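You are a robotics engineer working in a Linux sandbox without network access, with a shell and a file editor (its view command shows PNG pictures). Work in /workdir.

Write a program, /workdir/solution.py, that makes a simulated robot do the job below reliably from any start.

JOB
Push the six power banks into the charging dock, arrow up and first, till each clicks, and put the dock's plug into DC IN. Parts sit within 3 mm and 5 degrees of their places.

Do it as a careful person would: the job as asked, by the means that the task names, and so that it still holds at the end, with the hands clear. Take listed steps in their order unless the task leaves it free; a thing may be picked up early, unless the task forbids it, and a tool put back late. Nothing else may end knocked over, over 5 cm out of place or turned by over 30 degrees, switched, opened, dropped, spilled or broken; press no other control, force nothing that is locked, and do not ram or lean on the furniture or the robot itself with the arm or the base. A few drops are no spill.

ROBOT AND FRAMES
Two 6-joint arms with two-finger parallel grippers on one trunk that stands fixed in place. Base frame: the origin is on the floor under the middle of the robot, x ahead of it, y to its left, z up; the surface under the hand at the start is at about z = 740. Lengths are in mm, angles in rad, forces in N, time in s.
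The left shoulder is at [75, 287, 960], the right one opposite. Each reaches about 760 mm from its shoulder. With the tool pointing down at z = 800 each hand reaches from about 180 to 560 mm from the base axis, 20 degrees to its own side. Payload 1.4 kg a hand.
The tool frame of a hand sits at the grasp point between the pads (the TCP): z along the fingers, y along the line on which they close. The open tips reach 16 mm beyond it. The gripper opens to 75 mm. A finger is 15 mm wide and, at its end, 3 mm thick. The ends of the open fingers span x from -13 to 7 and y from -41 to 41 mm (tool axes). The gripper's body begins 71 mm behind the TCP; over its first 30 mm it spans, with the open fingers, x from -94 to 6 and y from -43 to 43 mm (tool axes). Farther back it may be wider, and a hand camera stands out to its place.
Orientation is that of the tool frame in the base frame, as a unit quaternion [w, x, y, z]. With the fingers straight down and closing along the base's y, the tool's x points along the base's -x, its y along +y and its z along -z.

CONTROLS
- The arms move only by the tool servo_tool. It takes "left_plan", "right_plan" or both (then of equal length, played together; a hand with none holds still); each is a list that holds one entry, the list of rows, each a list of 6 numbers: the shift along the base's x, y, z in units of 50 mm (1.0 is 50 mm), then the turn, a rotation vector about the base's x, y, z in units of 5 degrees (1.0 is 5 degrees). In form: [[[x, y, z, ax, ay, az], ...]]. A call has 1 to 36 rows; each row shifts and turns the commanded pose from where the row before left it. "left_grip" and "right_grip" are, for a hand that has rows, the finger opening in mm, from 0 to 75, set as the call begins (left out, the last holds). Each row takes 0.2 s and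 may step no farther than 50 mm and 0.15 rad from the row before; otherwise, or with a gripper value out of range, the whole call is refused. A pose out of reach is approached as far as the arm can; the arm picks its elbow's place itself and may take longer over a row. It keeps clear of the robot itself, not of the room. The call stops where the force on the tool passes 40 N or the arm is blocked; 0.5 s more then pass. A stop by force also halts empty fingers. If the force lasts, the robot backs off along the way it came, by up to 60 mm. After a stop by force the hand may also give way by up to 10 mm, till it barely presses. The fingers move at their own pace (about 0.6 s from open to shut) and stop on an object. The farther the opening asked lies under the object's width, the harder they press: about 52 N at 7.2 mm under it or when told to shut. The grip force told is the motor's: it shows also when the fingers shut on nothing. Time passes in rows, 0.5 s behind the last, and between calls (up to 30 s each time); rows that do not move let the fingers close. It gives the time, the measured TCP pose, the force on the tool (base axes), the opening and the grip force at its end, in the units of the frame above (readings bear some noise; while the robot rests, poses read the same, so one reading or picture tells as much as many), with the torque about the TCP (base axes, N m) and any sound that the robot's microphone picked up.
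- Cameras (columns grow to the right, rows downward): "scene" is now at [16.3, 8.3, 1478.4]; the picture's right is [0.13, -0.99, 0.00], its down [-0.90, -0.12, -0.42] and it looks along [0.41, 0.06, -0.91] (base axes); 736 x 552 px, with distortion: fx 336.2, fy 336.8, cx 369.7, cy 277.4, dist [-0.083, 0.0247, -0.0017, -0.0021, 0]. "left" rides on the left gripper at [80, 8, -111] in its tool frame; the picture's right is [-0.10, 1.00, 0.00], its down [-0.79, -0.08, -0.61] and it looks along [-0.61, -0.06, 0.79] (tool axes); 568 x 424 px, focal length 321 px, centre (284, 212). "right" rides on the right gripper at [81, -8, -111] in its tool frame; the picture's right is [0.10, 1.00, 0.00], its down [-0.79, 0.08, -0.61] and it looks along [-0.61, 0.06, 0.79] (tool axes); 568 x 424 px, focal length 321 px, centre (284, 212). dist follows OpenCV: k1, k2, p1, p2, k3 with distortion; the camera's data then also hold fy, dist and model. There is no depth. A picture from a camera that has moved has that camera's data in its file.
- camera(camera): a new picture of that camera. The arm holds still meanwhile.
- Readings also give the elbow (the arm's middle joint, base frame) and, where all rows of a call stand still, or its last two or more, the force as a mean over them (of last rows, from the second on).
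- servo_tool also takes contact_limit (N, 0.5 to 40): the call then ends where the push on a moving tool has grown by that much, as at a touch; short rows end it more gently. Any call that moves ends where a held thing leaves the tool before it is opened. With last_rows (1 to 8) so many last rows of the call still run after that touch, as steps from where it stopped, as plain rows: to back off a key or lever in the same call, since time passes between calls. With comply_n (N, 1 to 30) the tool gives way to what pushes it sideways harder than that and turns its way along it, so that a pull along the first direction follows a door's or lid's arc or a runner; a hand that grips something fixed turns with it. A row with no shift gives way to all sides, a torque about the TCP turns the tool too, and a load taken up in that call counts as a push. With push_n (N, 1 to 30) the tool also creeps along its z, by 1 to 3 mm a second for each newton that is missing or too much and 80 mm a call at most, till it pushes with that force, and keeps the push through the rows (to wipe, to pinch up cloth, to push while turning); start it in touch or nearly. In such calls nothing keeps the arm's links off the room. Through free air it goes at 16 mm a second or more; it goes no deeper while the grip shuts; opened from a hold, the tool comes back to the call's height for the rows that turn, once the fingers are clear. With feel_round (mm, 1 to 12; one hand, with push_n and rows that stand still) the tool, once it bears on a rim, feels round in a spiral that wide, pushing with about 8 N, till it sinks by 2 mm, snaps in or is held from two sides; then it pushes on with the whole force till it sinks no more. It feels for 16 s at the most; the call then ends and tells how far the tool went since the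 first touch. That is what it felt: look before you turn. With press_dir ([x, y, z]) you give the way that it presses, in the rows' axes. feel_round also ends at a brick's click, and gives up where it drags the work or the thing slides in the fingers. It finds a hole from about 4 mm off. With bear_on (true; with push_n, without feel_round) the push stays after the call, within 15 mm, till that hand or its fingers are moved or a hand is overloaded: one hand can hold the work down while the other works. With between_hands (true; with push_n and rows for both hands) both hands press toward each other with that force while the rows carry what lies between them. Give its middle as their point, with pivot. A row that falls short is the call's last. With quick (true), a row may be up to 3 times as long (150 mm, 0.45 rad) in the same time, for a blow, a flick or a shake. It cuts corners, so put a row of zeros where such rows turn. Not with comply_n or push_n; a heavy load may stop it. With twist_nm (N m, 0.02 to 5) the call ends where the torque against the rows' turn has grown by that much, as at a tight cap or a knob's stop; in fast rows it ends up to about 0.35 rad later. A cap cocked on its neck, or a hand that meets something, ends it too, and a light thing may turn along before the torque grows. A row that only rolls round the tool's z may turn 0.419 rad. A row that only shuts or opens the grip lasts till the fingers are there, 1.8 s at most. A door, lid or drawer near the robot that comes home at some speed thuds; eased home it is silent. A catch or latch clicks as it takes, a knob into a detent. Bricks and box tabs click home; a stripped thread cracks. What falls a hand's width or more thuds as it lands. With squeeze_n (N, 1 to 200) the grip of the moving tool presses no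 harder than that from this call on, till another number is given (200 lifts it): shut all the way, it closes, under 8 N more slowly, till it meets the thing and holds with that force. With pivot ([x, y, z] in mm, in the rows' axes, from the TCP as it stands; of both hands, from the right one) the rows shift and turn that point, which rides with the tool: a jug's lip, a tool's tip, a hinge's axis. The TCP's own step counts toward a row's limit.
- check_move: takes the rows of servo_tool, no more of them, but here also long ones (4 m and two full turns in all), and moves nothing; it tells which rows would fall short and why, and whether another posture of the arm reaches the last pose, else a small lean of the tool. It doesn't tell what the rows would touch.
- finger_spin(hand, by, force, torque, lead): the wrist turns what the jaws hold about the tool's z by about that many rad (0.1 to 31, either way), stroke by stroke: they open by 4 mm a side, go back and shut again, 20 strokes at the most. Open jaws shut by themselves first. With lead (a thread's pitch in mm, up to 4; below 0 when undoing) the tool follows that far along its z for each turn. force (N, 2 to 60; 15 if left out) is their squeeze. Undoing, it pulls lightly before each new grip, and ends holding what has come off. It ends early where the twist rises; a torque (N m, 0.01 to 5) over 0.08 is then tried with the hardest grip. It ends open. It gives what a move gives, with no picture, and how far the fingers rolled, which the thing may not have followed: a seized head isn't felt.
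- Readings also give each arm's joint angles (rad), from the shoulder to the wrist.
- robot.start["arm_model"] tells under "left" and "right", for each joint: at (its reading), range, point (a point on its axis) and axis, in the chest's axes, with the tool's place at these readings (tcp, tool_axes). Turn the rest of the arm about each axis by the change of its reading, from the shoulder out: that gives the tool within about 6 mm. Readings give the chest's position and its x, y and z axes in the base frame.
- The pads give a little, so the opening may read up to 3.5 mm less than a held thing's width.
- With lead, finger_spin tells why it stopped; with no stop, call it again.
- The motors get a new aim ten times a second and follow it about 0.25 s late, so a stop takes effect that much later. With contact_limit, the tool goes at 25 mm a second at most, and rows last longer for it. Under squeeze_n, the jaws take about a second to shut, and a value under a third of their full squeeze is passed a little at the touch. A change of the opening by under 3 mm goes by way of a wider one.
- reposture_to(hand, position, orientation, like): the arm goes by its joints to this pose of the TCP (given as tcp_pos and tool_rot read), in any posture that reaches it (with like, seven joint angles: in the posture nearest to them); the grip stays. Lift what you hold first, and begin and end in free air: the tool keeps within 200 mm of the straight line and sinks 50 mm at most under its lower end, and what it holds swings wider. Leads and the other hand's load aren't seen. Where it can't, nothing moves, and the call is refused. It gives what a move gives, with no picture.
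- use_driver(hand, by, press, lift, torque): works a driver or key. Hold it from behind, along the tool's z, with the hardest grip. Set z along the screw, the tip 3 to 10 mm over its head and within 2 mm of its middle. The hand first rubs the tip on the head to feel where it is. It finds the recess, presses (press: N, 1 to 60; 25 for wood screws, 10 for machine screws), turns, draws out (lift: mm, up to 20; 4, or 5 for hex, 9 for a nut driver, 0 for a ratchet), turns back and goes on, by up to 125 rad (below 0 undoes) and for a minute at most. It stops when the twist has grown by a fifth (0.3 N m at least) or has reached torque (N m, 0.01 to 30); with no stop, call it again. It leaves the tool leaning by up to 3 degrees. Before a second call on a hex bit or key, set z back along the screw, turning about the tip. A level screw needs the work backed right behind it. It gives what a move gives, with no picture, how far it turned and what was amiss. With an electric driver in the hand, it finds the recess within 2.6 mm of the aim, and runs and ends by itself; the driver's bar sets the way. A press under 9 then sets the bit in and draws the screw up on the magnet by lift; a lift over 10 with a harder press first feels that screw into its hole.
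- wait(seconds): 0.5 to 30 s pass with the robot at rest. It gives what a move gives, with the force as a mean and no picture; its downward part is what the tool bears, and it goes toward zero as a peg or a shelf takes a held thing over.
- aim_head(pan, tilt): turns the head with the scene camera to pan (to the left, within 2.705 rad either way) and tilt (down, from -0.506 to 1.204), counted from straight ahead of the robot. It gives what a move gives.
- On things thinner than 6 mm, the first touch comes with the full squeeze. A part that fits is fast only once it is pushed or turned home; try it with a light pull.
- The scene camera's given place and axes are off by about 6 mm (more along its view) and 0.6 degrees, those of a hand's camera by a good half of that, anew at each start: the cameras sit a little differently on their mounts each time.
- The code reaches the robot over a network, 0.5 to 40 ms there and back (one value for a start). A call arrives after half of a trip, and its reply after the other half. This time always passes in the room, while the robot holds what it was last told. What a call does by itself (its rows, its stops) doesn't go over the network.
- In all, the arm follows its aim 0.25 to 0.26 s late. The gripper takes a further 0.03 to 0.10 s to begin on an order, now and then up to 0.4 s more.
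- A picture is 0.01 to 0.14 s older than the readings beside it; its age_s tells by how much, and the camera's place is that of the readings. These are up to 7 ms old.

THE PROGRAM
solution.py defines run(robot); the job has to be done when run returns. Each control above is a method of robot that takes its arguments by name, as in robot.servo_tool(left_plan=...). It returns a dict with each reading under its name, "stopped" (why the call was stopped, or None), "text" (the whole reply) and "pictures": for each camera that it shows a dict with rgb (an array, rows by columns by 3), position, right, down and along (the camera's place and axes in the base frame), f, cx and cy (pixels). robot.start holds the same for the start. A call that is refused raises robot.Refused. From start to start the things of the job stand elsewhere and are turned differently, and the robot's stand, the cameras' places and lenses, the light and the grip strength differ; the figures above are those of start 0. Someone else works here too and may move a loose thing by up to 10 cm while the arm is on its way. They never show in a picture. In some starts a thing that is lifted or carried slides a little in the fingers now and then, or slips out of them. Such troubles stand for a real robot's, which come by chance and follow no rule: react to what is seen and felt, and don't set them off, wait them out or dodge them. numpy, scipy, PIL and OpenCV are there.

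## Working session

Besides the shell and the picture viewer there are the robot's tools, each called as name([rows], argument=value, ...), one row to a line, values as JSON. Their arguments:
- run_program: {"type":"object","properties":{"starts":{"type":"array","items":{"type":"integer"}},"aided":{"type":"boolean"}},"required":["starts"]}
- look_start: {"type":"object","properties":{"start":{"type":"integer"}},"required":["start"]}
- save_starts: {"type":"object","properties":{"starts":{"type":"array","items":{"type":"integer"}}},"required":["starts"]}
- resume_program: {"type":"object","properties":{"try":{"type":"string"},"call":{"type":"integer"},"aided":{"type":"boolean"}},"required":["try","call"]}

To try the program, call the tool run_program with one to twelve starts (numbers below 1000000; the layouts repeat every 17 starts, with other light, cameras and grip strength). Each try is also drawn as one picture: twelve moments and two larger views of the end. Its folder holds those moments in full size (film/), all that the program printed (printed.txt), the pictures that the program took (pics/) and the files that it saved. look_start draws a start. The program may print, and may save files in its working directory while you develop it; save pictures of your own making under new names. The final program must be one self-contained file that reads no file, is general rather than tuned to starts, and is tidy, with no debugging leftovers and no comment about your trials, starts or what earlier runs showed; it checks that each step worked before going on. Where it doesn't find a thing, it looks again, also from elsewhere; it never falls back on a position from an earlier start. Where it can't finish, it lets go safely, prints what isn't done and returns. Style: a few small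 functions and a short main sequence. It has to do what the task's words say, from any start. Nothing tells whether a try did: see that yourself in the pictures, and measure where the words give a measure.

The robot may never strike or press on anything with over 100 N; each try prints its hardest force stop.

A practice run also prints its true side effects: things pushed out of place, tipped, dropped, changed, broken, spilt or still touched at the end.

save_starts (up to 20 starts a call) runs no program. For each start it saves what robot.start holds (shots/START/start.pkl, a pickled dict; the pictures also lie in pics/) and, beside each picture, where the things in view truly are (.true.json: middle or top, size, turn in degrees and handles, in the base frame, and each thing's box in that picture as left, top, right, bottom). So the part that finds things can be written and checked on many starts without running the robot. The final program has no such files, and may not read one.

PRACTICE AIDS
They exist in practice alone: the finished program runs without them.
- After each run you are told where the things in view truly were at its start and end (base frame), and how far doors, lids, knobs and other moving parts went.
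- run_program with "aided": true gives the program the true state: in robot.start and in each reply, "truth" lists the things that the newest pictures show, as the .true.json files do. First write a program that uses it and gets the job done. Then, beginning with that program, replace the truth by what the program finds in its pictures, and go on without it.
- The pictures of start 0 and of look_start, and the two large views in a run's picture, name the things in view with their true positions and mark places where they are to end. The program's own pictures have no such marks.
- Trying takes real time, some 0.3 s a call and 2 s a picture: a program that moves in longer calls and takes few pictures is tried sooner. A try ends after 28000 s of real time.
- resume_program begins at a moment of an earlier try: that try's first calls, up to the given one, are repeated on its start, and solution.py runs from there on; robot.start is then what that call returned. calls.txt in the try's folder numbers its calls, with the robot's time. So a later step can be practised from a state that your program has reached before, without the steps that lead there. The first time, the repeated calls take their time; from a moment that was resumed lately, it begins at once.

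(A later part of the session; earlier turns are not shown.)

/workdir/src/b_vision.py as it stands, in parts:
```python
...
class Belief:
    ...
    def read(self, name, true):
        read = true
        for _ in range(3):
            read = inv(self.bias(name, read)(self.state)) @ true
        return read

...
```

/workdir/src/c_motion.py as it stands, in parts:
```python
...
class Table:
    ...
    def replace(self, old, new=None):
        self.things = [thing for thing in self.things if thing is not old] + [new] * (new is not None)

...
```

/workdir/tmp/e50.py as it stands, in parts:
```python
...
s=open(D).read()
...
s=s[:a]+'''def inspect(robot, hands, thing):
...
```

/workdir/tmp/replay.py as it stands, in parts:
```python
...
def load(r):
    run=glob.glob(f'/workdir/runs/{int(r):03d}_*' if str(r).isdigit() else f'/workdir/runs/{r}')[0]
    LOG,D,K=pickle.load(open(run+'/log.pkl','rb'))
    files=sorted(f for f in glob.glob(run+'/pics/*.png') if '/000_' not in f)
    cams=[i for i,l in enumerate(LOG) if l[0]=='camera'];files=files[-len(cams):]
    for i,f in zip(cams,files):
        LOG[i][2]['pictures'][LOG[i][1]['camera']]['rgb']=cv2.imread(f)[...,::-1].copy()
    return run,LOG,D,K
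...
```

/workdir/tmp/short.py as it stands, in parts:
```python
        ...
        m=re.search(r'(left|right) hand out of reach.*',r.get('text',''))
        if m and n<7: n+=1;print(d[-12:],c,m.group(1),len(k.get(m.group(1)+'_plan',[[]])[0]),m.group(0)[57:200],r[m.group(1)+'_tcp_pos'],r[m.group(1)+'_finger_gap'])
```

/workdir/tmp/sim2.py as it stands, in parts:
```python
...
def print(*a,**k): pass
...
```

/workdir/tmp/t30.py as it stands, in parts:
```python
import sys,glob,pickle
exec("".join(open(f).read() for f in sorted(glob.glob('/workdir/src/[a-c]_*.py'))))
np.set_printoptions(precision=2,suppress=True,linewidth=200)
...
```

```bash
cd /workdir && cat tmp/replay.py; python - <<'EOF'
import pickle,glob,re
exec("".join(open(f).read() for f in sorted(glob.glob('/workdir/src/[a-c]_*.py'))))
np.set_printoptions(precision=0,suppress=True,linewidth=200)
for run,c,h in (('027_start102',75,'left'),('027_start107',110,'right')):
    LOG,D,K=pickle.load(open(f'/workdir/runs/{run}/log.pkl','rb'))
    p=np.array(LOG[c-2][2][h+'_tcp_pos']);rows=np.array(LOG[c][1][h+'_plan'][0])
    print(run,[(p+50*s[:3]).round().astype(int).tolist() for s in np.cumsum(rows,0)])
    print(LOG[c-2][2]['time'],LOG[c-1][2].get('time'),LOG[c][2]['time'],LOG[c][2]['text'][:520].replace('\n','; '))
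EOF
```

```text
# g=replay(RUN, stop_call) -> runs that run's solution.py against its log, returns (globals, frames' locals)
import sys,pickle,glob,cv2,numpy as np,copy
np.set_printoptions(precision=2,suppress=True,linewidth=200)
class Halt(BaseException): pass
def load(r):
    run=glob.glob(f'/workdir/runs/{int(r):03d}_*' if str(r).isdigit() else f'/workdir/runs/{r}')[0]
    LOG,D,K=pickle.load(open(run+'/log.pkl','rb'))
    files=sorted(f for f in glob.glob(run+'/pics/*.png') if '/000_' not in f)
    cams=[i for i,l in enumerate(LOG) if l[0]=='camera'];files=files[-len(cams):]
    for i,f in zip(cams,files):
        LOG[i][2]['pictures'][LOG[i][1]['camera']]['rgb']=cv2.imread(f)[...,::-1].copy()
    return run,LOG,D,K
def replay(r,hook,src=None):
    run,LOG,D,K=load(r);g={};exec(open(src or run+'/solution.py').read(),g)
    class R:
        start=LOG[0][2];Refused=type('Refused',(Exception,),{});n=0
        def __getattr__(s,name):
            def call(**k):
                R.n+=1;f=sys._getframe();loc={}
                while f: loc={**f.f_locals,**loc};f=f.f_back
                if R.n>=len(LOG): raise Halt
                hook(R.n,name,g,loc);assert LOG[R.n][0]==name,(R.n,name);return LOG[R.n][2]
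            return call
    try: g['_run'](g['Logged'](R()))
    except Halt: pass
    return g
027_start102 [[408, 188, 797], [397, 178, 801], [386, 167, 806], [374, 157, 810], [363, 146, 814], [352, 136, 819], [352, 136, 819], [346, 118, 818], [341, 100, 817], [336, 82, 816], [330, 64, 815], [325, 46, 814], [325, 46, 814], [324, 37, 812], [323, 28, 811], [323, 19, 809], [322, 10, 807], [321, 1, 805], [320, -8, 804], [320, -8, 804], [319, -17, 798], [318, -27, 792], [317, -37, 787], [317, -37, 787]]
185.3 None 198.2 time: 198.2; left_tcp_pos: [329.7, -15.9, 797.5]; left_tool_rot: [0.309, 0.026, 0.95, 0.036]; left_ft_force: [-4.6, 3.4, 16.3]; left_moment: [0.69, -0.55, 0.22]; left_finger_gap: 51.5; left_gripper_force: 52.4; left_joint angles: [1.007, 0.578, 0.0, 1.888, 0.351, 2.124, 0.859]; left_elbow: [150.1, 160.0, 1182.3]; right_tcp_pos: [180.3, -545.2, 1020.2]; right_tool_rot: [0.094, 0.42, 0.902, -0.044]; right_ft_force: [-0.8, 0.4, -0.8]; right_moment: [-0.01, -0.01, 0.0]; right_finger_gap: 75.0; right_gripper_force: 0.0; right_joint an
027_start107 [[306, -22, 807], [303, -41, 814], [300, -59, 821], [297, -77, 827], [295, -96, 834], [292, -114, 840], [292, -114, 840], [301, -131, 833], [309, -148, 826], [318, -164, 819], [326, -181, 812], [335, -198, 805], [335, -198, 805], [334, -198, 803], [333, -198, 801], [332, -199, 799], [332, -199, 797], [331, -199, 795], [330, -199, 793], [330, -199, 793]]
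270.9 None 278.0 time: 278.0; left_tcp_pos: [181.6, 544.9, 1021.7]; left_tool_rot: [0.092, -0.42, 0.902, 0.047]; left_ft_force: [1.1, -0.3, -0.7]; left_moment: [-0.02, 0.01, -0.03]; left_finger_gap: 74.4; left_gripper_force: 0.1; left_joint angles: [-1.1, -0.007, 0.0, 1.651, 1.293, 1.531, -0.223]; left_elbow: [66.5, 314.0, 1222.2]; right_tcp_pos: [337.9, -171.0, 805.5]; right_tool_rot: [0.41, -0.04, 0.91, 0.057]; right_ft_force: [-16.1, -0.7, 20.2]; right_moment: [0.44, -0.22, 0.12]; right_finger_gap: 51.5; right_gripper_force: 54.5; right_joint 
```

```bash
cd /workdir && ls && wc -l src/*.py && cat src/c_motion.py
```

```text
build.py
pics
runs
shots
solution.py
src
start0
tmp
  180 src/a_geometry.py
  428 src/b_vision.py
  319 src/c_motion.py
  488 src/d_job.py
   53 src/dev_tail.py
 1468 total
# ---------------------------------------------------------------- the table and the hands

def lies_flat(thing):
    return thing.pose[2, 3] < TABLE_Z + thing.part.size[2] / 2 + 4 and thing.pose[2, 2] > np.cos(np.radians(7))


def apart(thing, other):
    return norm((thing.pose - other.pose)[:2, 3])


class Table:
    """Where the dock stands, which parts lie loose or stick in sockets, and which sockets are done."""

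    def __init__(self):
        self.belief, self.things, self.done = Belief(), [], set()
        self.tried = []  # plans that came to nothing for the socket in hand

    def entering(self, socket, depth, state=None):
        """The pose of a part whose nose is that deep in the socket."""
        return self.belief.dock(state) @ frame(*socket.place) @ frame(depth - socket.part.nose)

    def loose(self, part):
        return [thing for thing in self.things if thing.part is part and thing.socket is None]

    def fitted(self, socket):
        return next((thing for thing in self.things if thing.socket is socket), None)

    def replace(self, old, new=None):
        self.things = [thing for thing in self.things if thing is not old] + [new] * (new is not None)

    def dock_box(self):
        return self.belief.dock() @ frame(*DOCK_SIZE * [0.5, 0, 0.5]), DOCK_SIZE

    def boxes(self, without=None):
        """Everything that a hand must not meet, but for the table's top."""
        if self.belief.first_dock is None:
            return [ROBOT_BASE, (frame(560, 0, TABLE_Z), np.array([440., 1100., 2 * DOCK_SIZE[2]]))]
        leaflet = (self.belief.dock() @ frame(260, 20, 133), np.array([200., 540., 266.]))
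        parts = [(thing.pose, thing.part.size) for thing in self.things if thing is not without]
        return [ROBOT_BASE, leaflet, self.dock_box()] + parts


class Hand:
    """One arm with its gripper and camera. Poses are true ones unless they are called read."""

    def __init__(self, robot, name, table):
        self.robot, self.name, self.side = robot, name, SIDES[name]
        self.table, self.belief = table, table.belief
        self.load, self.source = None, None  # what it holds, posed in the tool's frame, and as it lay before
        self.taught, self.clicked = False, False
        self.note(robot.start)

    def note(self, reply):
        w, x, y, z = reply[f"{self.name}_tool_rot"]
        self.read = frame(*reply[f"{self.name}_tcp_pos"], *Rotation.from_quat([x, y, z, w]).as_rotvec(degrees=True))
        self.aim, self.gap = self.read, reply[f"{self.name}_finger_gap"]

    def pose(self):
        return self.belief.true(self.name, self.read)

    def holds(self):
        return self.load is not None and self.gap > self.load.part.size[1] - 5

    def carrying(self, pose):
        """The tool's pose that brings the load to pose."""
        return pose @ inv(self.load.pose)

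    def look(self):
        return View(self.name, self.robot.camera(camera=self.name)["pictures"][self.name], self.read)

    def servo(self, reads, gap=None, touching=False, **options):
        """One call of servo_tool through these read poses. A touching arm stays bent toward the last of them."""
        rows = [(difference(a, b) / [50, 50, 50, 5, 5, 5]).tolist() for a, b in zip([self.aim, *reads], reads)]
        if gap is not None:
            options[f"{self.name}_grip"] = float(gap)
        before, reply = self.read, self.robot.servo_tool(**{f"{self.name}_plan": [rows]}, **options)
        self.note(reply)
        self.reply = reply  # DBG
        if touching and not reply["stopped"]:
            self.aim = reads[-1]
        self.belief.moved(self.name, distance(before, self.read))
        heard = str(reply.get("heard"))
        if "snap" in heard or "pop" in heard:  # a catch snaps as it takes and pops as it lets go
            self.clicked = heard.rfind("snap") > heard.rfind("pop")
        if self.load and not self.holds():
            raise Setback(f"the {self.load.part.name} has left the fingers")
        return reply

    def move(self, *goals, pace=20, **options):
        """Go straight from pose to pose; only a stop at a touch that was asked for is no setback."""
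        reads, start = [], self.belief.true(self.name, self.aim)
        for goal in goals:
            reads += list(self.belief.read(self.name, between(start, goal, pace, 6)))
            reads, start = reads + reads[-1:], goal
        for k in range(0, len(reads), 36):
            reply = self.servo(reads[k:k + 36], **options)
            if reply["stopped"]:
                if "contact_limit" in options:
                    break
                raise Setback(f"the {self.name} arm was stopped: {reply['stopped']}")
            if distance(self.aim, reads[k:k + 36][-1]) > 28:
                raise Setback(f"the {self.name} arm falls short of its way")

    def grip(self, gap):
        self.servo([self.read] * 4, gap)

    def slack(self, tools, gap, boxes):
        """For each pose, the least room to the arm's limits, the table's top, the robot itself and the boxes."""
        reads, balls = self.belief.read(self.name, tools), hand_shape(gap, self.side)
        lowest = (put(tools, balls[:, :3])[..., 2] - 1.5 * balls[:, 3]).min(-1)
        slack = np.minimum(2 * linkage(reads, self.side)[2], 10 * (lowest - TABLE_Z))
        for poses, obstacles in ((reads, ROBOT), (tools, boxes)):
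            within = slack > 0
            slack[within] = np.minimum(slack[within], clearance(poses[within], balls, obstacles))
        return slack

    def go(self, goal, margin=12., gap=None):
        """Go to a pose by a short way that keeps the hand and its load clear of everything."""
        if gap is not None and gap < self.gap - 5:
            self.grip(gap)
        balls = hand_shape(max(self.gap, gap or 0), self.side)
        if self.load:
            balls = np.vstack([balls, part_shape(self.load.part, self.load.pose)])
        boxes = self.table.boxes() + [(frame(400, 0, TABLE_Z - 50), np.array([2000., 2000., 100.]))]

        def slack(tools):
            reads = self.belief.read(self.name, tools)
            own = np.minimum(linkage(reads, self.side)[2], clearance(reads, balls, ROBOT))
            return np.minimum(clearance(tools, balls, boxes), margin - 3 + own)

        for margin, pace in ((margin, 20 if self.load else 32), (0.7 * margin, 14), (0.5 * margin, 10)):
            way = route(self.pose(), goal, slack, margin)
            if way:
                return self.move(*way, pace=pace, gap=gap)
        raise Setback("there is no free way")


def route(start, goal, slack, margin):
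    """Poses that lead from start to goal with margin to spare, or None; near the two ends less will do.

    Two trees of straight ways grow from the ends toward random poses, and toward each other.
    """
    ends = np.array([start, goal])
    at_ends, line = np.minimum(slack(ends), margin), [start, *between(start, goal, 20, 8)]

    def toward(a, b):
        tools = between(a, b, 12, 4)
        away = norm(tools[:, None, :3, 3] - ends[:, :3, 3], axis=-1)
        free = slack(tools) >= np.minimum((at_ends - 1.5 + 0.15 * away).min(1), margin)
        return list(tools[:np.append(free, False).argmin()]), free.all()

    def grow(tree, target):
        path = tree[distance(target, np.array([path[-1] for path in tree])).argmin()]
        steps, arrived = toward(path[-1], target)
        tree += [path + steps[:k] for k in range(len(steps), 0, -4)]
        return path + steps, arrived

    def tightened(path):
        way, k = [path[0]], 0
        while k < len(path) - 1:
            k = next((j for j in range(len(path) - 1, k, -2) if toward(path[k], path[j])[1]), k + 1)
            way.append(path[k])
        for k in range(1, len(way) - 1):
            chord = between(way[k - 1], way[k + 1], 12, 4)
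            nearer = between(way[k], chord[distance(way[k], chord).argmin()], 10, 6)[::-1]
            way[k] = next((p for p in nearer if toward(way[k - 1], p)[1] and toward(p, way[k + 1])[1]), way[k])
        return way

    if toward(start, goal)[1]:
        return [goal]
    trees = [[start]], [[goal]]
    for k in range(300):
        near, step = line[RANDOM.integers(len(line))], RANDOM.normal(size=6) * min(25 + 5 * k, 60 + k / 2)
        target = frame(*near[:3, 3] + (step[0] / 2, step[1] / 2, abs(step[2]) / 2), *step[3:] * (0.05, 0.1, 0.6))
        one, _ = grow(trees[k % 2], target @ frame(*-near[:3, 3]) @ near)
        other, met = grow(trees[1 - k % 2], one[-1])
        if met:
            back = tightened((one + other[-2::-1])[::1 if k % 2 else -1])[::-1]
            return tightened([start] + [p for a, b in zip(back, back[1:]) for p in between(a, b, 12, 4)])[1:]
    return None


# ---------------------------------------------------------------- plans

# Tool poses in a part's frame: as the fingers come down, and once they hold it (they squeeze the plug straight).
Grasp = namedtuple("Grasp", "taking holding awkward")
# A hand takes a thing to its socket or, if a spot is given, to that spot; with no holding pose it drags it there.
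Plan = namedtuple("Plan", "score hand thing grasp spot", defaults=[None] * 4)
PAD = np.array([-2., 0., 10.])
PART_WAY = 36.


def all_grasps(part, alongs):
    along, tilt, turn, roll = grid(alongs, np.arange(0, 43, 3.5), [0, 180], [0, -8, 8]).T
    height = 2.5 + 6 * np.cos(np.radians(tilt)) + 7.6 * np.sin(np.radians(tilt)) - part.size[2] / 2
    rise = np.abs(np.sin(np.radians(roll))) * part.opening / 2
    taking = frame(along, 0, height + rise) @ stance(tilt, turn, roll) @ frame(*-PAD)
    straight = frame(along, 0, height + rise / 4) @ stance(tilt, turn) @ frame(*-PAD)
    awkward = 0.1 * np.abs(tilt - 32) + 0.4 * np.abs(roll) + 0.03 * np.abs(along) + turn / 180
    return Grasp(taking, straight if part is PLUG else taking, awkward)


GRASPS = {BANK.name: all_grasps(BANK, [-40, -35, -28, -20, -10, 0, 10, 20, 30]),
          PLUG.name: all_grasps(PLUG, [-6, -3, 0])}


def room_at(hand, thing, poses, gap=None, room=10.):
    """For each grasp, the least room of the hand with the thing at these poses; gap is given when taking it."""
    grasps, boxes = GRASPS[thing.part.name], hand.table.boxes(without=thing)
    room, tools = room + 0 * grasps.awkward, grasps.taking if gap else grasps.holding
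    for pose in poses:
        roomy = room > 2.5
        if roomy.any():
            slack = hand.slack(pose @ tools[roomy], gap or thing.part.size[1] + 10, boxes)
            room[roomy] = np.minimum(room[roomy], slack)
    return np.where(room > 2.5, room, -np.inf)


def room_on_table(hand, thing, pose, room=10.):
    return room_at(hand, thing, [pose, frame(z=28) @ pose], thing.part.opening, room)


def rooms_at_socket(hands, thing, socket):
    """Hands with their room for each grasp, going all the way in (which earns a bonus) or part of it."""
    return [(hand, room_at(hand, thing, [hand.table.entering(socket, d) for d in (depth, -5)]), bonus)
            for hand in hands for depth, bonus in ((thing.part.depth, 3), (min(PART_WAY, thing.part.depth), 0))]


def in_vain(hand, thing, takings, within):
    """For each way of taking a thing, how much speaks against it from plans that came to nothing."""
    return sum(2 * (distance(plan.thing.pose, thing.pose) < 30)
               + (plan.hand is hand) * (0.5 + (distance(plan.grasp.taking, takings) < within))
               for plan in hand.table.tried)


def best_grasp(hand, thing, room):
    """The roomiest and least awkward grasp."""
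    grasps = GRASPS[thing.part.name]
    score = room - grasps.awkward - in_vain(hand, thing, grasps.taking, 15)
    k = score.argmax()
    return Plan(score[k], hand, thing, Grasp(*(column[k] for column in grasps)))


def best(plans):
    return max([Plan(-np.inf), *plans], key=lambda plan: plan.score)


def plan_fitting(thing, pose, rooms):
    """The best way to take a thing from a pose on the table straight to its socket."""
    return best(best_grasp(hand, thing, room_on_table(hand, thing, pose, room) + bonus) for hand, room, bonus in rooms)


def free_spots(table, thing):
    """Free places for a thing on the table before the dock, the nearest and straightest first."""
    x, y, turn = grid([-90, -130, -170, -210], np.arange(-175, 211, 35), [0, -25, 25, -50, 50]).T
    spots = table.belief.dock() @ frame(x, y, thing.part.size[2] / 2, rz=turn)
    free = clearance(spots, part_shape(thing.part, np.eye(4)), table.boxes(without=thing)) > 22
    cost = norm(spots[:, :3, 3] - thing.pose[:3, 3], axis=1) + 3 * np.abs(turn)
    return [spots[k] for k in cost.argsort() if free[k] and spots[k, 0, 3] > 280]


def plan_relay(hands, thing, rooms):
    """The best way to move a thing to a spot from which it can be taken to its socket."""
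    takers, found = [(hand, room_on_table(hand, thing, thing.pose)) for hand in hands], Plan(-np.inf)
    for spot in free_spots(hands[0].table, thing):
        plan = best(best_grasp(hand, thing, room_at(hand, thing, [spot, frame(z=25) @ spot], room=room))
                    for hand, room in takers)
        if plan.score > found.score + 1:
            score = min(plan.score, plan_fitting(thing, spot, rooms).score - 3, 6)
            found = best([found, plan._replace(score=score, spot=spot)])
        if found.score > 5:
            break
    return found


def plan_drag(hands, thing):
    """The best way to drag a thing into the open with the shut fingers on its top."""
    table, balls = hands[0].table, part_shape(thing.part, np.eye(4))
    boxes = table.boxes(without=thing)
    hemmed = boxes + [(frame(z=-70) @ ROBOT_BASE[0], ROBOT_BASE[1])]
    tilt, yaw, roll = grid([0, -20, 20, 35], np.arange(0, 360, 20), [0, -20, 20]).T
    tools = frame(z=thing.part.size[2] / 2) @ stance(tilt, yaw, roll) @ frame(z=-16)
    middle, plans = put(table.belief.dock(), [-120, 0, 0]), []
    for angle in np.radians(np.arange(0, 360, 22.5)):
        way = frame(*np.outer([np.cos(angle), np.sin(angle)], np.arange(0, 51, 10))) @ thing.pose
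        free = clearance(way, balls, hemmed)
        gain = min(free[-1], 40) + 5 * min(free.min() - min(free[0], 5), 0) - 0.2 * norm(way[-1, :3, 3] - middle)
        for hand in hands:
            room = np.min([hand.slack(p @ tools, 0, boxes) for p in (frame(z=45) @ way[0], way[0], way[-1])], axis=0)
            against = 0.1 * (np.abs(tilt) + np.abs(roll)) + 6 * in_vain(hand, thing, tools, 110)
            score = np.where(room > 4, gain + np.minimum(room, 15) - against, -np.inf)
            plans.append(Plan(score.max(), hand, thing, Grasp(tools[score.argmax()], None, 0), way[-1]))
    return best(plans)


def choose(hands, socket):
    """The next move for a socket. Banks that lean or lie close to the dock go first, while there is room."""
    table, balls = hands[0].table, part_shape(socket.part, np.eye(4))

    def from_dock(thing):
        return clearance(thing.pose[None], balls, [table.dock_box()])[0] if lies_flat(thing) else -99

    things = sorted(table.loose(socket.part), key=from_dock)
    if not things:
        raise Setback(f"no {socket.part.name} is in sight")
    plan, rooms = Plan(-np.inf), rooms_at_socket(hands, things[0], socket)
    for group, enough in [([thing], 0) for thing in things if from_dock(thing) < 75] + [(things, 4)]:
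        plan = best([plan] + [plan_fitting(thing, thing.pose, rooms) for thing in group])
        if plan.score < enough:
            plan = best([plan] + [plan_relay(hands, thing, rooms) for thing in group])
        if plan.score >= enough or not lies_flat(group[0]):
            break
    if plan.score < (-1 if lies_flat(things[0]) else -6):
        plan = next((drag for drag in (plan_drag(hands, thing) for thing in things) if drag.hand), plan)
    if plan.hand is None:
        raise Setback(f"no {socket.part.name} is within reach")
    return plan
```

```bash
cd /workdir && cat src/d_job.py
```

```text
# ---------------------------------------------------------------- looking

# How far a thing may be from a guess at its pose, if it lies flat and if it need not.
FLAT, LOOSELY = (20, 20, 0.7, 0.2, 0.2, 10), (6, 6, 6, 6, 6, 6)
FINGERS_BOX = (frame(-43, 0, -26), np.array([108., 134., 92.]))  # dark like the plug, so painted out in its search


def park(hand):
    read = frame(180, 545 * hand.side, 1020) @ stance(12, 50 * hand.side)
    hand.go(hand.belief.true(hand.name, read), margin=12 if hand.taught else 30, gap=75)


def find(table, view, part, near):
    """The loose parts of this kind that a view shows on the table, best first."""
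    camera = table.belief.camera(view)(table.belief.state)
    hidden = [table.dock_box()] + [(thing.pose, thing.part.size) for thing in table.things if thing.socket]
    poses = spot_parts(*ground_map(view, camera, part, (*near[:2], TABLE_Z + part.size[2] - 2), hidden), part)
    places = [put(inv(table.belief.dock()), pose[:3, 3]) - JACK for pose in poses]
    return [pose for pose, place in zip(poses, places) if part is BANK or (place[0] < 150 and norm(place) < 310)]


def head_view(robot):
    return View("scene", robot.camera(camera="scene")["pictures"]["scene"])


def look_down(hands, place, height):
    """Look at a place on the table with the hand that can do it best; returns that hand and its view."""
    tilt, yaw = grid([0, 10, 20], np.arange(-120, 121, 15)).T
    tools = frame(*place[:2], TABLE_Z) @ stance(tilt, yaw) @ frame(15, 0, -height)
    ease = np.array([np.minimum(hand.slack(tools, 75, hand.table.boxes()), 30) for hand in hands])
    k, j = np.unravel_index((ease - 0.3 * tilt - 0.03 * np.abs(yaw)).argmax(), ease.shape)
    hands[k].go(tools[j], margin=25)
    view = hands[k].look()
    see_dock(hands[k], view)
    view.cover(view.grey, inv(view.pose) @ view.tool @ FINGERS_BOX[0], FINGERS_BOX[1], 1.)
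    return hands[k], view


def overviews(robot, table, hands):
    """Views of the table: the head's first, then, for as long as more are asked for, some from elsewhere."""
    yield head_view(robot)
    for pan, tilt in ((0.5, 1.1), (-0.4, 1.1), (0.1, 0.85), (0.1, 1.2)):
        robot.aim_head(pan=pan, tilt=tilt)
        view = head_view(robot)
        robot.aim_head(pan=robot.start["head pan, tilt"][0], tilt=robot.start["head pan, tilt"][1])
        yield view
    if hands[0].taught:
        for place in ((-50, -180, 0), (-170, -120, 0), (-170, 120, 0), (-30, 230, 0)):
            hand, view = look_down(hands, put(table.belief.dock(), place), 200)
            park(hand)
            yield view


def note_loose(table, view, part, count):
    """Add the parts that a view shows to those that are known, up to count."""
    belief = table.belief
    for pose in find(table, view, part, (400, 50) if part is BANK else put(belief.dock(), JACK)):
        known = table.loose(part)
        if len(known) < count and all(norm((pose - thing.pose)[:3, 3]) > 35 for thing in known):
            sight = belief.sight(view, lambda state: pose, match_part(part), (3, 2), (10, 10, 0.5, 0.1, 0.1, 6))
            if sight.share > 0.3:
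                table.things.append(Thing(part, pose @ sight.pose))


def note_patches(table, view, count):
    """Add orange patches that nothing known accounts for to the loose banks, up to count, and return them."""
    camera = table.belief.camera(view)(table.belief.state)
    poses = spot_patches(*ground_map(view, camera, BANK, (400, 50, TABLE_Z + 28), table.boxes()[1:]))
    say("patches", [twist(pose)[[0, 1, 5]].round() for pose in poses])  # DBG
    patches = [Thing(BANK, pose) for pose in poses[:count - len(table.loose(BANK))]]
    table.things += patches
    return patches


def survey(robot, table, hands, part):
    """With the arms out of the way, find the dock and the loose parts; look again if some of one kind are missing.

    Returns the things that are mere guesses.
    """
    for hand in hands:
        park(hand)
    belief, table.things = table.belief, [thing for thing in table.things if thing.socket]
    counts = {kind.name: sum(s.part is kind and not table.fitted(s) for s in SOCKETS) for kind in (BANK, PLUG)}
    for k, view in enumerate(overviews(robot, table, hands)):
        if belief.first_dock is None:
            belief.first_dock = spot_dock(view)
            if belief.first_dock is None:
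                continue
            belief.adopt(belief.sight(view, belief.dock, match_label, (6, 3)), 0.4)
        for kind in (BANK, PLUG):
            note_loose(table, view, kind, counts[kind.name])
        patches = note_patches(table, view, counts[BANK.name]) if part is BANK and k == 0 else []
        say("survey", counts, [twist(t.pose)[[0, 1, 5]].round().astype(int).tolist() for t in table.things if not t.socket])  # DBG
        if patches or len(table.loose(part)) == counts[part.name]:
            return patches
    if belief.first_dock is None:
        raise Setback("the dock is not in sight")
    return []


def inspect(robot, hands, thing):
    """Measure a thing in doubt from close by. A bank may lean on something or lie on another."""
    table, belief, (part, guess, _) = hands[0].table, hands[0].belief, thing
    head, (hand, close) = head_view(robot), look_down(hands, guess[:3, 3], 150)
    if part is BANK:
        cameras = [belief.camera(view)(belief.state) for view in (head, close)]
        poses, spread = [search_bank([head, close], cameras, guess[:3, 3])], LOOSELY
    else:
        poses, spread = find(table, close, part, guess[:3, 3]), FLAT
    for pose in poses:
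        sight = belief.sight(close, lambda state: pose, match_close(part), (12, 6, 3, 3), spread)
        say("inspect", sight.share, twist(pose).round(), twist(pose @ sight.pose).round())  # DBG
        seen = Thing(part, pose @ sight.pose)
        if sight.share > 0.3 and apart(seen, thing) < 40:
            flat = frame(*seen.pose[:2, 3], TABLE_Z + part.size[2] / 2, rz=heading(seen.pose))
            table.replace(thing, Thing(part, flat if lies_flat(seen) else seen.pose @ frame(z=3)))
            break
    park(hand)


def see_dock(hand, view, hint=None):
    """Refine the belief from the marks on the dock's face."""
    sight = hand.belief.sight(view, hand.belief.dock, match_face, (7, 4, 3), hint=hint)
    return hand.belief.adopt(sight, 0.09 if hand.taught else 0.25)


def blank_orange(hand, view, without=None):
    """Blank the slots with their strips, and the other banks, whose edges would mislead."""
    table, camera = hand.table, inv(hand.belief.camera(view)(hand.belief.state))
    for slot in SLOTS:
        view.cover(view.chroma, camera @ hand.belief.dock() @ frame(*slot + [0, 0, 2]), np.array([1, 60, 28]), np.nan)
    for thing in table.things:
        if thing.part is BANK and thing is not without:
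            hidden = BANK.depth * (thing.socket is not None)
            view.cover(view.chroma, camera @ thing.pose @ frame(-hidden / 2), BANK.size + (6 - hidden, 3, 3), np.nan)


def teach(hand):
    """Learn how the arm truly stands from views of the dock's face."""
    belief = hand.belief
    x, y, z, tilt = grid([-260, -150, -105], np.arange(-400, 401, 25), [170, 200], [12, 25]).T
    seen = 0
    for best_y, best_tilt in ((70, 12), (-70, 25), (0, 25), (140, 25)):
        tools = belief.dock() @ frame(x, y, z) @ stance(tilt, np.degrees(np.arctan2(-y, 60 - x)))
        cost = np.abs(y - best_y) + 8 * np.abs(tilt - best_tilt) + z - 2 * x
        cost += 100 * np.maximum(12 - hand.slack(tools, 75, hand.table.boxes()), 0)
        hand.go(tools[cost.argmin()], margin=30)
        view = hand.look()
        guess = inv(belief.camera(view)(belief.state)) @ belief.dock()
        seen += (seen > 0 and see_dock(hand, view)) or see_dock(hand, view, search_dock(view, guess))
        if seen == 2:
            break
    hand.taught = seen > 0
    park(hand)
    if not hand.taught:
        raise Setback(f"the {hand.name} hand's camera doesn't find the dock")


def see_lying(hand, view, thing):
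    """The thing as the hand's camera finds it on the table now."""
    belief, (part, last, _) = hand.belief, thing
    if lies_flat(thing):
        spotted = [pose for pose in find(hand.table, view, part, last[:2, 3])
                   if distance(pose, last) < 70 and norm((pose - last)[:3, 3]) < 30]
        guesses, match, spread = spotted[:1] + [last], match_part(part), FLAT
    else:
        guesses, match, spread = [last], match_close(part), LOOSELY
    for pose in guesses:
        sight = belief.sight(view, lambda state: pose, match, (10, 5, 3), spread)
        say("lying", sight.share, len(guesses), twist(inv(last) @ pose @ sight.pose))  # DBG
        if belief.adopt(sight, 0.5 if part is BANK and spread is FLAT and pose is last else 0.35):
            return Thing(part, pose @ sight.pose)
    raise Setback(f"the {part.name} does not lie as it seemed to")


def see_fitted(hand, view, thing):
    """The bank as the hand's camera finds it in its slot now, or else as it was left there."""
    table, (part, _, socket) = hand.table, thing
    blank_orange(hand, view, without=thing)

    def sight_at(depth):
        return depth, hand.belief.sight(view, lambda state: table.entering(socket, depth, state),
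                                        match_close(part, depth), (10, 5, 3), (6, 0.4, 1, 0.3, 1.2, 0.4))

    depth, sight = max(map(sight_at, (25, 35, 45, 55, 65)), key=lambda pair: pair[1].share)
    say("fitted", sight.share, depth + twist(sight.pose)[0], twist(sight.pose))  # DBG
    if hand.belief.adopt(sight, 0.35):
        return Thing(part, table.entering(socket, depth) @ sight.pose, socket)
    return thing


def see_held(hand, view):
    """Measure how the load sits between the fingers, where it may have slid or swung."""
    belief, (part, last, _) = hand.belief, hand.load
    tool = belief.bias(hand.name, hand.read)
    blank_orange(hand, view)
    for swing in (0, 8, -8, 16, -16, 26, -26, 40, -40):
        grip = frame(*PAD, ry=swing) @ frame(*-PAD) @ last
        sight = belief.sight(view, lambda state: tool(state) @ hand.read @ grip, match_close(part), (12, 6, 3, 3),
                             (4, 1.5, 2, 2, 4, 2))
        say("held", sight.share, swing, twist(sight.pose))  # DBG
        if belief.adopt(sight, 0.36):
            hand.load = Thing(part, grip @ sight.pose)
            return True
    return False


def see_arrow(hand, view):
    """Whether the held bank shows its arrow on top and at its leading end."""
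    camera = hand.belief.camera(view)(hand.belief.state)
    return len(match_marks(view, inv(camera) @ hand.pose() @ hand.load.pose, 3, BANK_MARKS[:1]).points) > 0


# ---------------------------------------------------------------- steps

def hover(hand, thing, grasp, height):
    """Bring the open fingers over a thing and return it as it is seen from there."""
    belief = hand.belief
    hand.go(frame(z=height) @ thing.pose @ grasp.taking, gap=thing.part.opening)
    view, tool = hand.look(), belief.bias(hand.name, hand.read)
    belief.adopt(belief.sight(view, lambda state: tool(state) @ hand.read, match_fingertips(hand.gap), (24, 4)), 1)
    see_dock(hand, view)
    seen = (see_fitted if thing.socket else see_lying)(hand, view, thing)
    hand.table.replace(thing, seen)
    return seen


def take(plan):
    """Close the fingers on a thing, looking at it on the way down."""
    _, hand, thing, grasp, _ = plan
    table, part = hand.table, thing.part
    if not thing.socket and hand.slack(frame(z=[70]) @ thing.pose @ grasp.taking, 75, table.boxes())[0] > 4:
        thing = hover(hand, thing, grasp, 70)
    thing = hover(hand, thing, grasp, 28)
    goal = thing.pose @ grasp.taking
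    if hand.slack(goal[None], part.opening, table.boxes(without=thing))[0] < 0:
        raise Setback(f"there is no room for the hand at the {part.name}")
    hand.move(frame(z=22) @ goal)
    hand.move(goal, pace=5, contact_limit=14)
    say("down", twist(inv(goal) @ hand.pose()))  # DBG
    if (hand.pose() - goal)[2, 3] > 4:
        raise Setback(f"the fingers don't get down round the {part.name}")
    hand.grip(0)
    say("gap", hand.gap)  # DBG
    excess = hand.gap - part.size[1]
    if excess < 3.5:
        table.replace(thing)
    if abs(excess) > 3.5:
        hand.grip(part.opening)
        raise Setback(f"the fingers don't hold the {part.name} squarely")
    hand.load, hand.source, hand.clicked = Thing(part, inv(grasp.holding)), thing, False


def lift(hand):
    hand.move(frame(z=34) @ hand.pose(), pace=8)
    see_held(hand, hand.look())


def release(hand, socket=None):
    """Open the fingers and draw them back from the load, which stays in a socket or on the table."""
    part, grip, _ = hand.load
    hand.table.things.append(Thing(part, hand.pose() @ grip, socket))
    hand.load = None
    hand.grip(part.size[1] + 13)
    if socket and hand.clicked:
        hand.table.done.add(socket.name)
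    back = unit(hand.pose()[:3, 0] * (1, 1, 0))
    hand.move(frame(*12 * back + 32 * UP) @ hand.pose(), pace=10)


def put_down(hand, spot):
    hand.go(hand.carrying(frame(z=22) @ spot))
    see_held(hand, hand.look())
    hand.move(hand.carrying(frame(z=12) @ spot), hand.carrying(frame(z=-1.5) @ spot), pace=5, contact_limit=10)
    release(hand)


def drag(plan):
    _, hand, thing, grasp, spot = plan
    touch = thing.pose @ grasp.taking
    hand.go(frame(z=45) @ touch, gap=0)
    hand.move(frame(z=-5) @ touch, pace=5, contact_limit=8)
    say("touch", twist(inv(thing.pose) @ hand.pose() @ frame(z=16)))  # DBG
    here = hand.pose()
    hand.move(here, here, here, frame(*(spot - thing.pose)[:3, 3]) @ here, pace=4, touching=True, push_n=6)
    say("dragged", twist(inv(spot) @ hand.pose() @ frame(z=16)))  # DBG
    hand.move(frame(z=35) @ hand.pose(), pace=10)


def nose(hand, socket):
    """Where the load's nose is, and how it is turned, counted from the socket's mouth."""
    reach = socket.part.nose
    return twist(inv(hand.table.entering(socket, reach)) @ hand.pose() @ hand.load.pose @ frame(reach))


def slide(hand, socket, *depths, rise=0., **options):
    """Move the load along the socket's axis."""
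    poses = [hand.carrying(frame(z=rise) @ hand.table.entering(socket, depth)) for depth in depths]
    hand.move(*poses, touching=depths[-1] > 0, **options)
    say("slide", depths, nose(hand, socket), hand.reply[hand.name + "_ft_force"])  # DBG


def press(hand, socket, force):
    """Push the load home with a slight wiggle and ease off. The aim allows for how the soft joints bend."""
    mouth, rows = hand.table.entering(socket, socket.part.nose), np.arange(36)
    ramp = np.interp(rows, [-1, 9, 30, 34], [0, 1, 1, 0])
    way = np.interp(rows, [12, 28], [0, np.clip(socket.part.depth - nose(hand, socket)[0], 5, 10)])
    phase, wiggle = np.radians(60) * rows, 2 * np.minimum(2 * ramp, 1)
    forces = np.c_[force * ramp, wiggle * np.sin(phase), wiggle * np.cos(phase)] @ mouth[:3, :3].T
    axes, points, _ = linkage(hand.pose(), hand.side)
    angles = torques(axes, points, mouth[:3, 3], forces) / STIFFNESS[:, None]
    tools = bent(axes, points, angles) @ frame(*np.outer(mouth[:3, 0], way)) @ hand.pose()
    hand.servo(hand.belief.read(hand.name, tools), touching=True, contact_limit=28)
    say("press", force, nose(hand, socket), hand.reply[hand.name + "_ft_force"], (hand.reply["stopped"] or "")[:18])  # DBG


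def align(hand, socket, rise, within):
    """Bring the load's nose close before the socket's mouth, and make sure of it by a look."""
    def aligned():
        off = nose(hand, socket)
        return off[0] > -7 and np.abs(off[1:3] - (0, rise)).max() < within and np.abs(off[3:]).max() < 1.5

    for attempt in range(20):
        if attempt % 5 == 0 or aligned():
            view = hand.look()
            seen = see_dock(hand, view) and (socket.part is PLUG or see_held(hand, view) and see_arrow(hand, view))
            say("align", seen, nose(hand, socket))  # DBG
            if seen and aligned():
                return
        slide(hand, socket, -14, -4, rise=rise, pace=5)
        if norm(nose(hand, socket)[1:3] - (0, rise)) > 8:
            break
    raise Setback(f"the {socket.part.name} can't be lined up with {socket.name}")


def enter(hand, socket):
    """Get the bank's nose into the slot."""
    hand.go(hand.carrying(hand.table.entering(socket, -15)))
    for _ in range(4):
        align(hand, socket, 1, 1.1)
        slide(hand, socket, 16, rise=1, pace=3, contact_limit=12)
        if nose(hand, socket)[0] > 9:
            return
        slide(hand, socket, -12, pace=5)
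    raise Setback(f"the {socket.part.name} doesn't go into {socket.name}")


def push(hand, socket):
    """Push the bank in till it clicks, or as far as there is room for the hand."""
    table, depths = hand.table, np.arange(20, BANK.depth + 1)
    room = hand.slack(hand.carrying(table.entering(socket, depths)), hand.gap + 10, table.boxes())
    if room[-1] < 1.5:
        return slide(hand, socket, depths[room > 3].max(initial=PART_WAY - 4), rise=1, pace=4, contact_limit=15)
    for force in (9, 12, 14):
        slide(hand, socket, BANK.depth - 5, rise=1, pace=5, contact_limit=15)
        if not hand.clicked:
            press(hand, socket, force)
        if hand.clicked:
            return


def plug_in(hand, socket):
    """Set the barrel into the jack, which the plug hides but for a first look from below, and press it home."""
    hand.go(hand.carrying(frame(z=-11) @ hand.table.entering(socket, -15)))
    for rise in (1, 2, 0, 1.5, 3, -1):
        align(hand, socket, rise, 0.8)
        slide(hand, socket, 5, rise=rise, pace=2)
        for force in (10, 13):
            if abs(nose(hand, socket)[2] - 1) < 4:
                press(hand, socket, force)
        if hand.clicked:
            return
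        slide(hand, socket, -12, rise=nose(hand, socket)[2], pace=4)
    raise Setback(f"the plug doesn't go into {socket.name}")


def next_plan(robot, hands, socket):
    """The next move toward a filled socket, with the other hand out of the way."""
    table = hands[0].table
    thing = table.fitted(socket)
    if not thing:
        doubts = survey(robot, table, hands, socket.part) + [plan.thing for plan in table.tried[-1:]]
        for thing in table.loose(socket.part):
            if any(apart(thing, doubt) < 60 for doubt in doubts):
                inspect(robot, hands, thing)
        return choose(hands, socket)
    seated = table.entering(socket, socket.part.depth)
    plan = best(best_grasp(hand, thing, room_on_table(hand, thing, thing.pose, room_at(hand, thing, [seated])))
                for hand in hands)
    if plan.hand is None:
        raise Setback(f"no hand has room at {socket.name}")
    for hand in hands:
        if hand is not plan.hand:
            park(hand)
    return plan


def carry_out(plan, socket):
    hand = plan.hand
    if plan.grasp.holding is None:
        return drag(plan)
    take(plan)
    if not plan.thing.socket:
        lift(hand)
        if plan.spot is not None:
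            return put_down(hand, plan.spot)
        (enter if socket.part is BANK else plug_in)(hand, socket)
    if socket.part is BANK:
        push(hand, socket)
    release(hand, socket)


def advance(robot, hands, socket):
    """One move: bring a part within reach, put it into the socket, or push it home."""
    plan, tried = next_plan(robot, hands, socket), hands[0].table.tried
    say("PLAN", socket.name, plan.hand.name, plan.score, twist(plan.thing.pose)[[0, 1, 5]].round(), "drag" if plan.grasp.holding is None else "grasp", twist(plan.grasp.taking @ frame(*PAD) @ inv(stance(0))).round(), plan.spot is not None and twist(plan.spot)[[0, 1, 5]].round())  # DBG
    tried.append(plan)
    carry_out(plan, socket)
    tried.pop()


def depth_in(hand, socket):
    """How deep the load's nose is in the socket; minus infinity if it is nowhere before its mouth."""
    off = nose(hand, socket)
    return off[0] if norm(off[1:3]) < 20 else -np.inf


def recover(hand, socket, failures):
    """After a setback, leave a load in its socket or on a free spot, and draw the hand clear."""
    if hand.load and (hand.clicked or depth_in(hand, socket) > (30 if hand.holds() else 10)):
        return release(hand, socket)
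    if not hand.holds():
        hand.load = None
        return hand.move(frame(z=25 * (hand.pose()[2, 3] < 880)) @ hand.pose(), pace=8)
    if depth_in(hand, socket) > -10:
        slide(hand, socket, -15, rise=nose(hand, socket)[2], pace=5)
    spots = [hand.source.pose] * (hand.source.socket is None) + free_spots(hand.table, hand.source)
    spots = [spot for spot in spots if hand.slack(hand.carrying(spot[None]), hand.gap + 10, hand.table.boxes()) > 0]
    if len(spots) <= failures:
        raise Setback("there is no free spot within reach")
    put_down(hand, spots[failures])


def let_go(hand, socket):
    """As a last resort, lower the load till it rests on something, and leave it there."""
    if hand.holds():
        height = (hand.pose() @ hand.load.pose)[2, 3] - hand.load.part.size[2] / 2 - TABLE_Z
        hand.move(frame(z=-height) @ hand.pose(), pace=4, contact_limit=8)
        release(hand, socket if depth_in(hand, socket) > 10 else None)


def attempt(robot, step, *arguments):
    """Run a step and tell whether it went through."""
    try:
        step(*arguments)
        return True
    except (Setback, robot.Refused, ValueError, IndexError, cv2.error) as setback:
        say("SETBACK", step.__name__, setback, "" if isinstance(setback, Setback) else traceback.format_exc())  # DBG
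        print(f"{step.__name__}: {setback}")
        return False


def fill(robot, table, hands, socket):
    """Work on a socket till its part has clicked home, or till there have been too many setbacks."""
    table.tried, setbacks = [], 0
    for _ in range(20):
        if socket.name in table.done or setbacks == 10:
            return
        if not attempt(robot, advance, robot, hands, socket):
            setbacks += 1
            for hand in hands:
                if not any(attempt(robot, recover, hand, socket, failures) for failures in range(3)):
                    attempt(robot, let_go, hand, socket)
                hand.load = None


def run(robot):
    table = Table()
    hands = [Hand(robot, name, table) for name in SIDES]
    if any(attempt(robot, survey, robot, table, hands, BANK) for _ in range(2)):
        ready = [hand for hand in hands if any(attempt(robot, teach, hand) for _ in range(2))]
        for socket in SOCKETS if ready else []:
            fill(robot, table, ready, socket)
    for hand in hands:
        attempt(robot, park, hand)
    robot.camera(camera="scene")  # DBG
    missing = [socket.name for socket in SOCKETS if socket.name not in table.done]
    print("Not done: " + ", ".join(missing) if missing else "All six power banks and the plug have clicked home.")
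```

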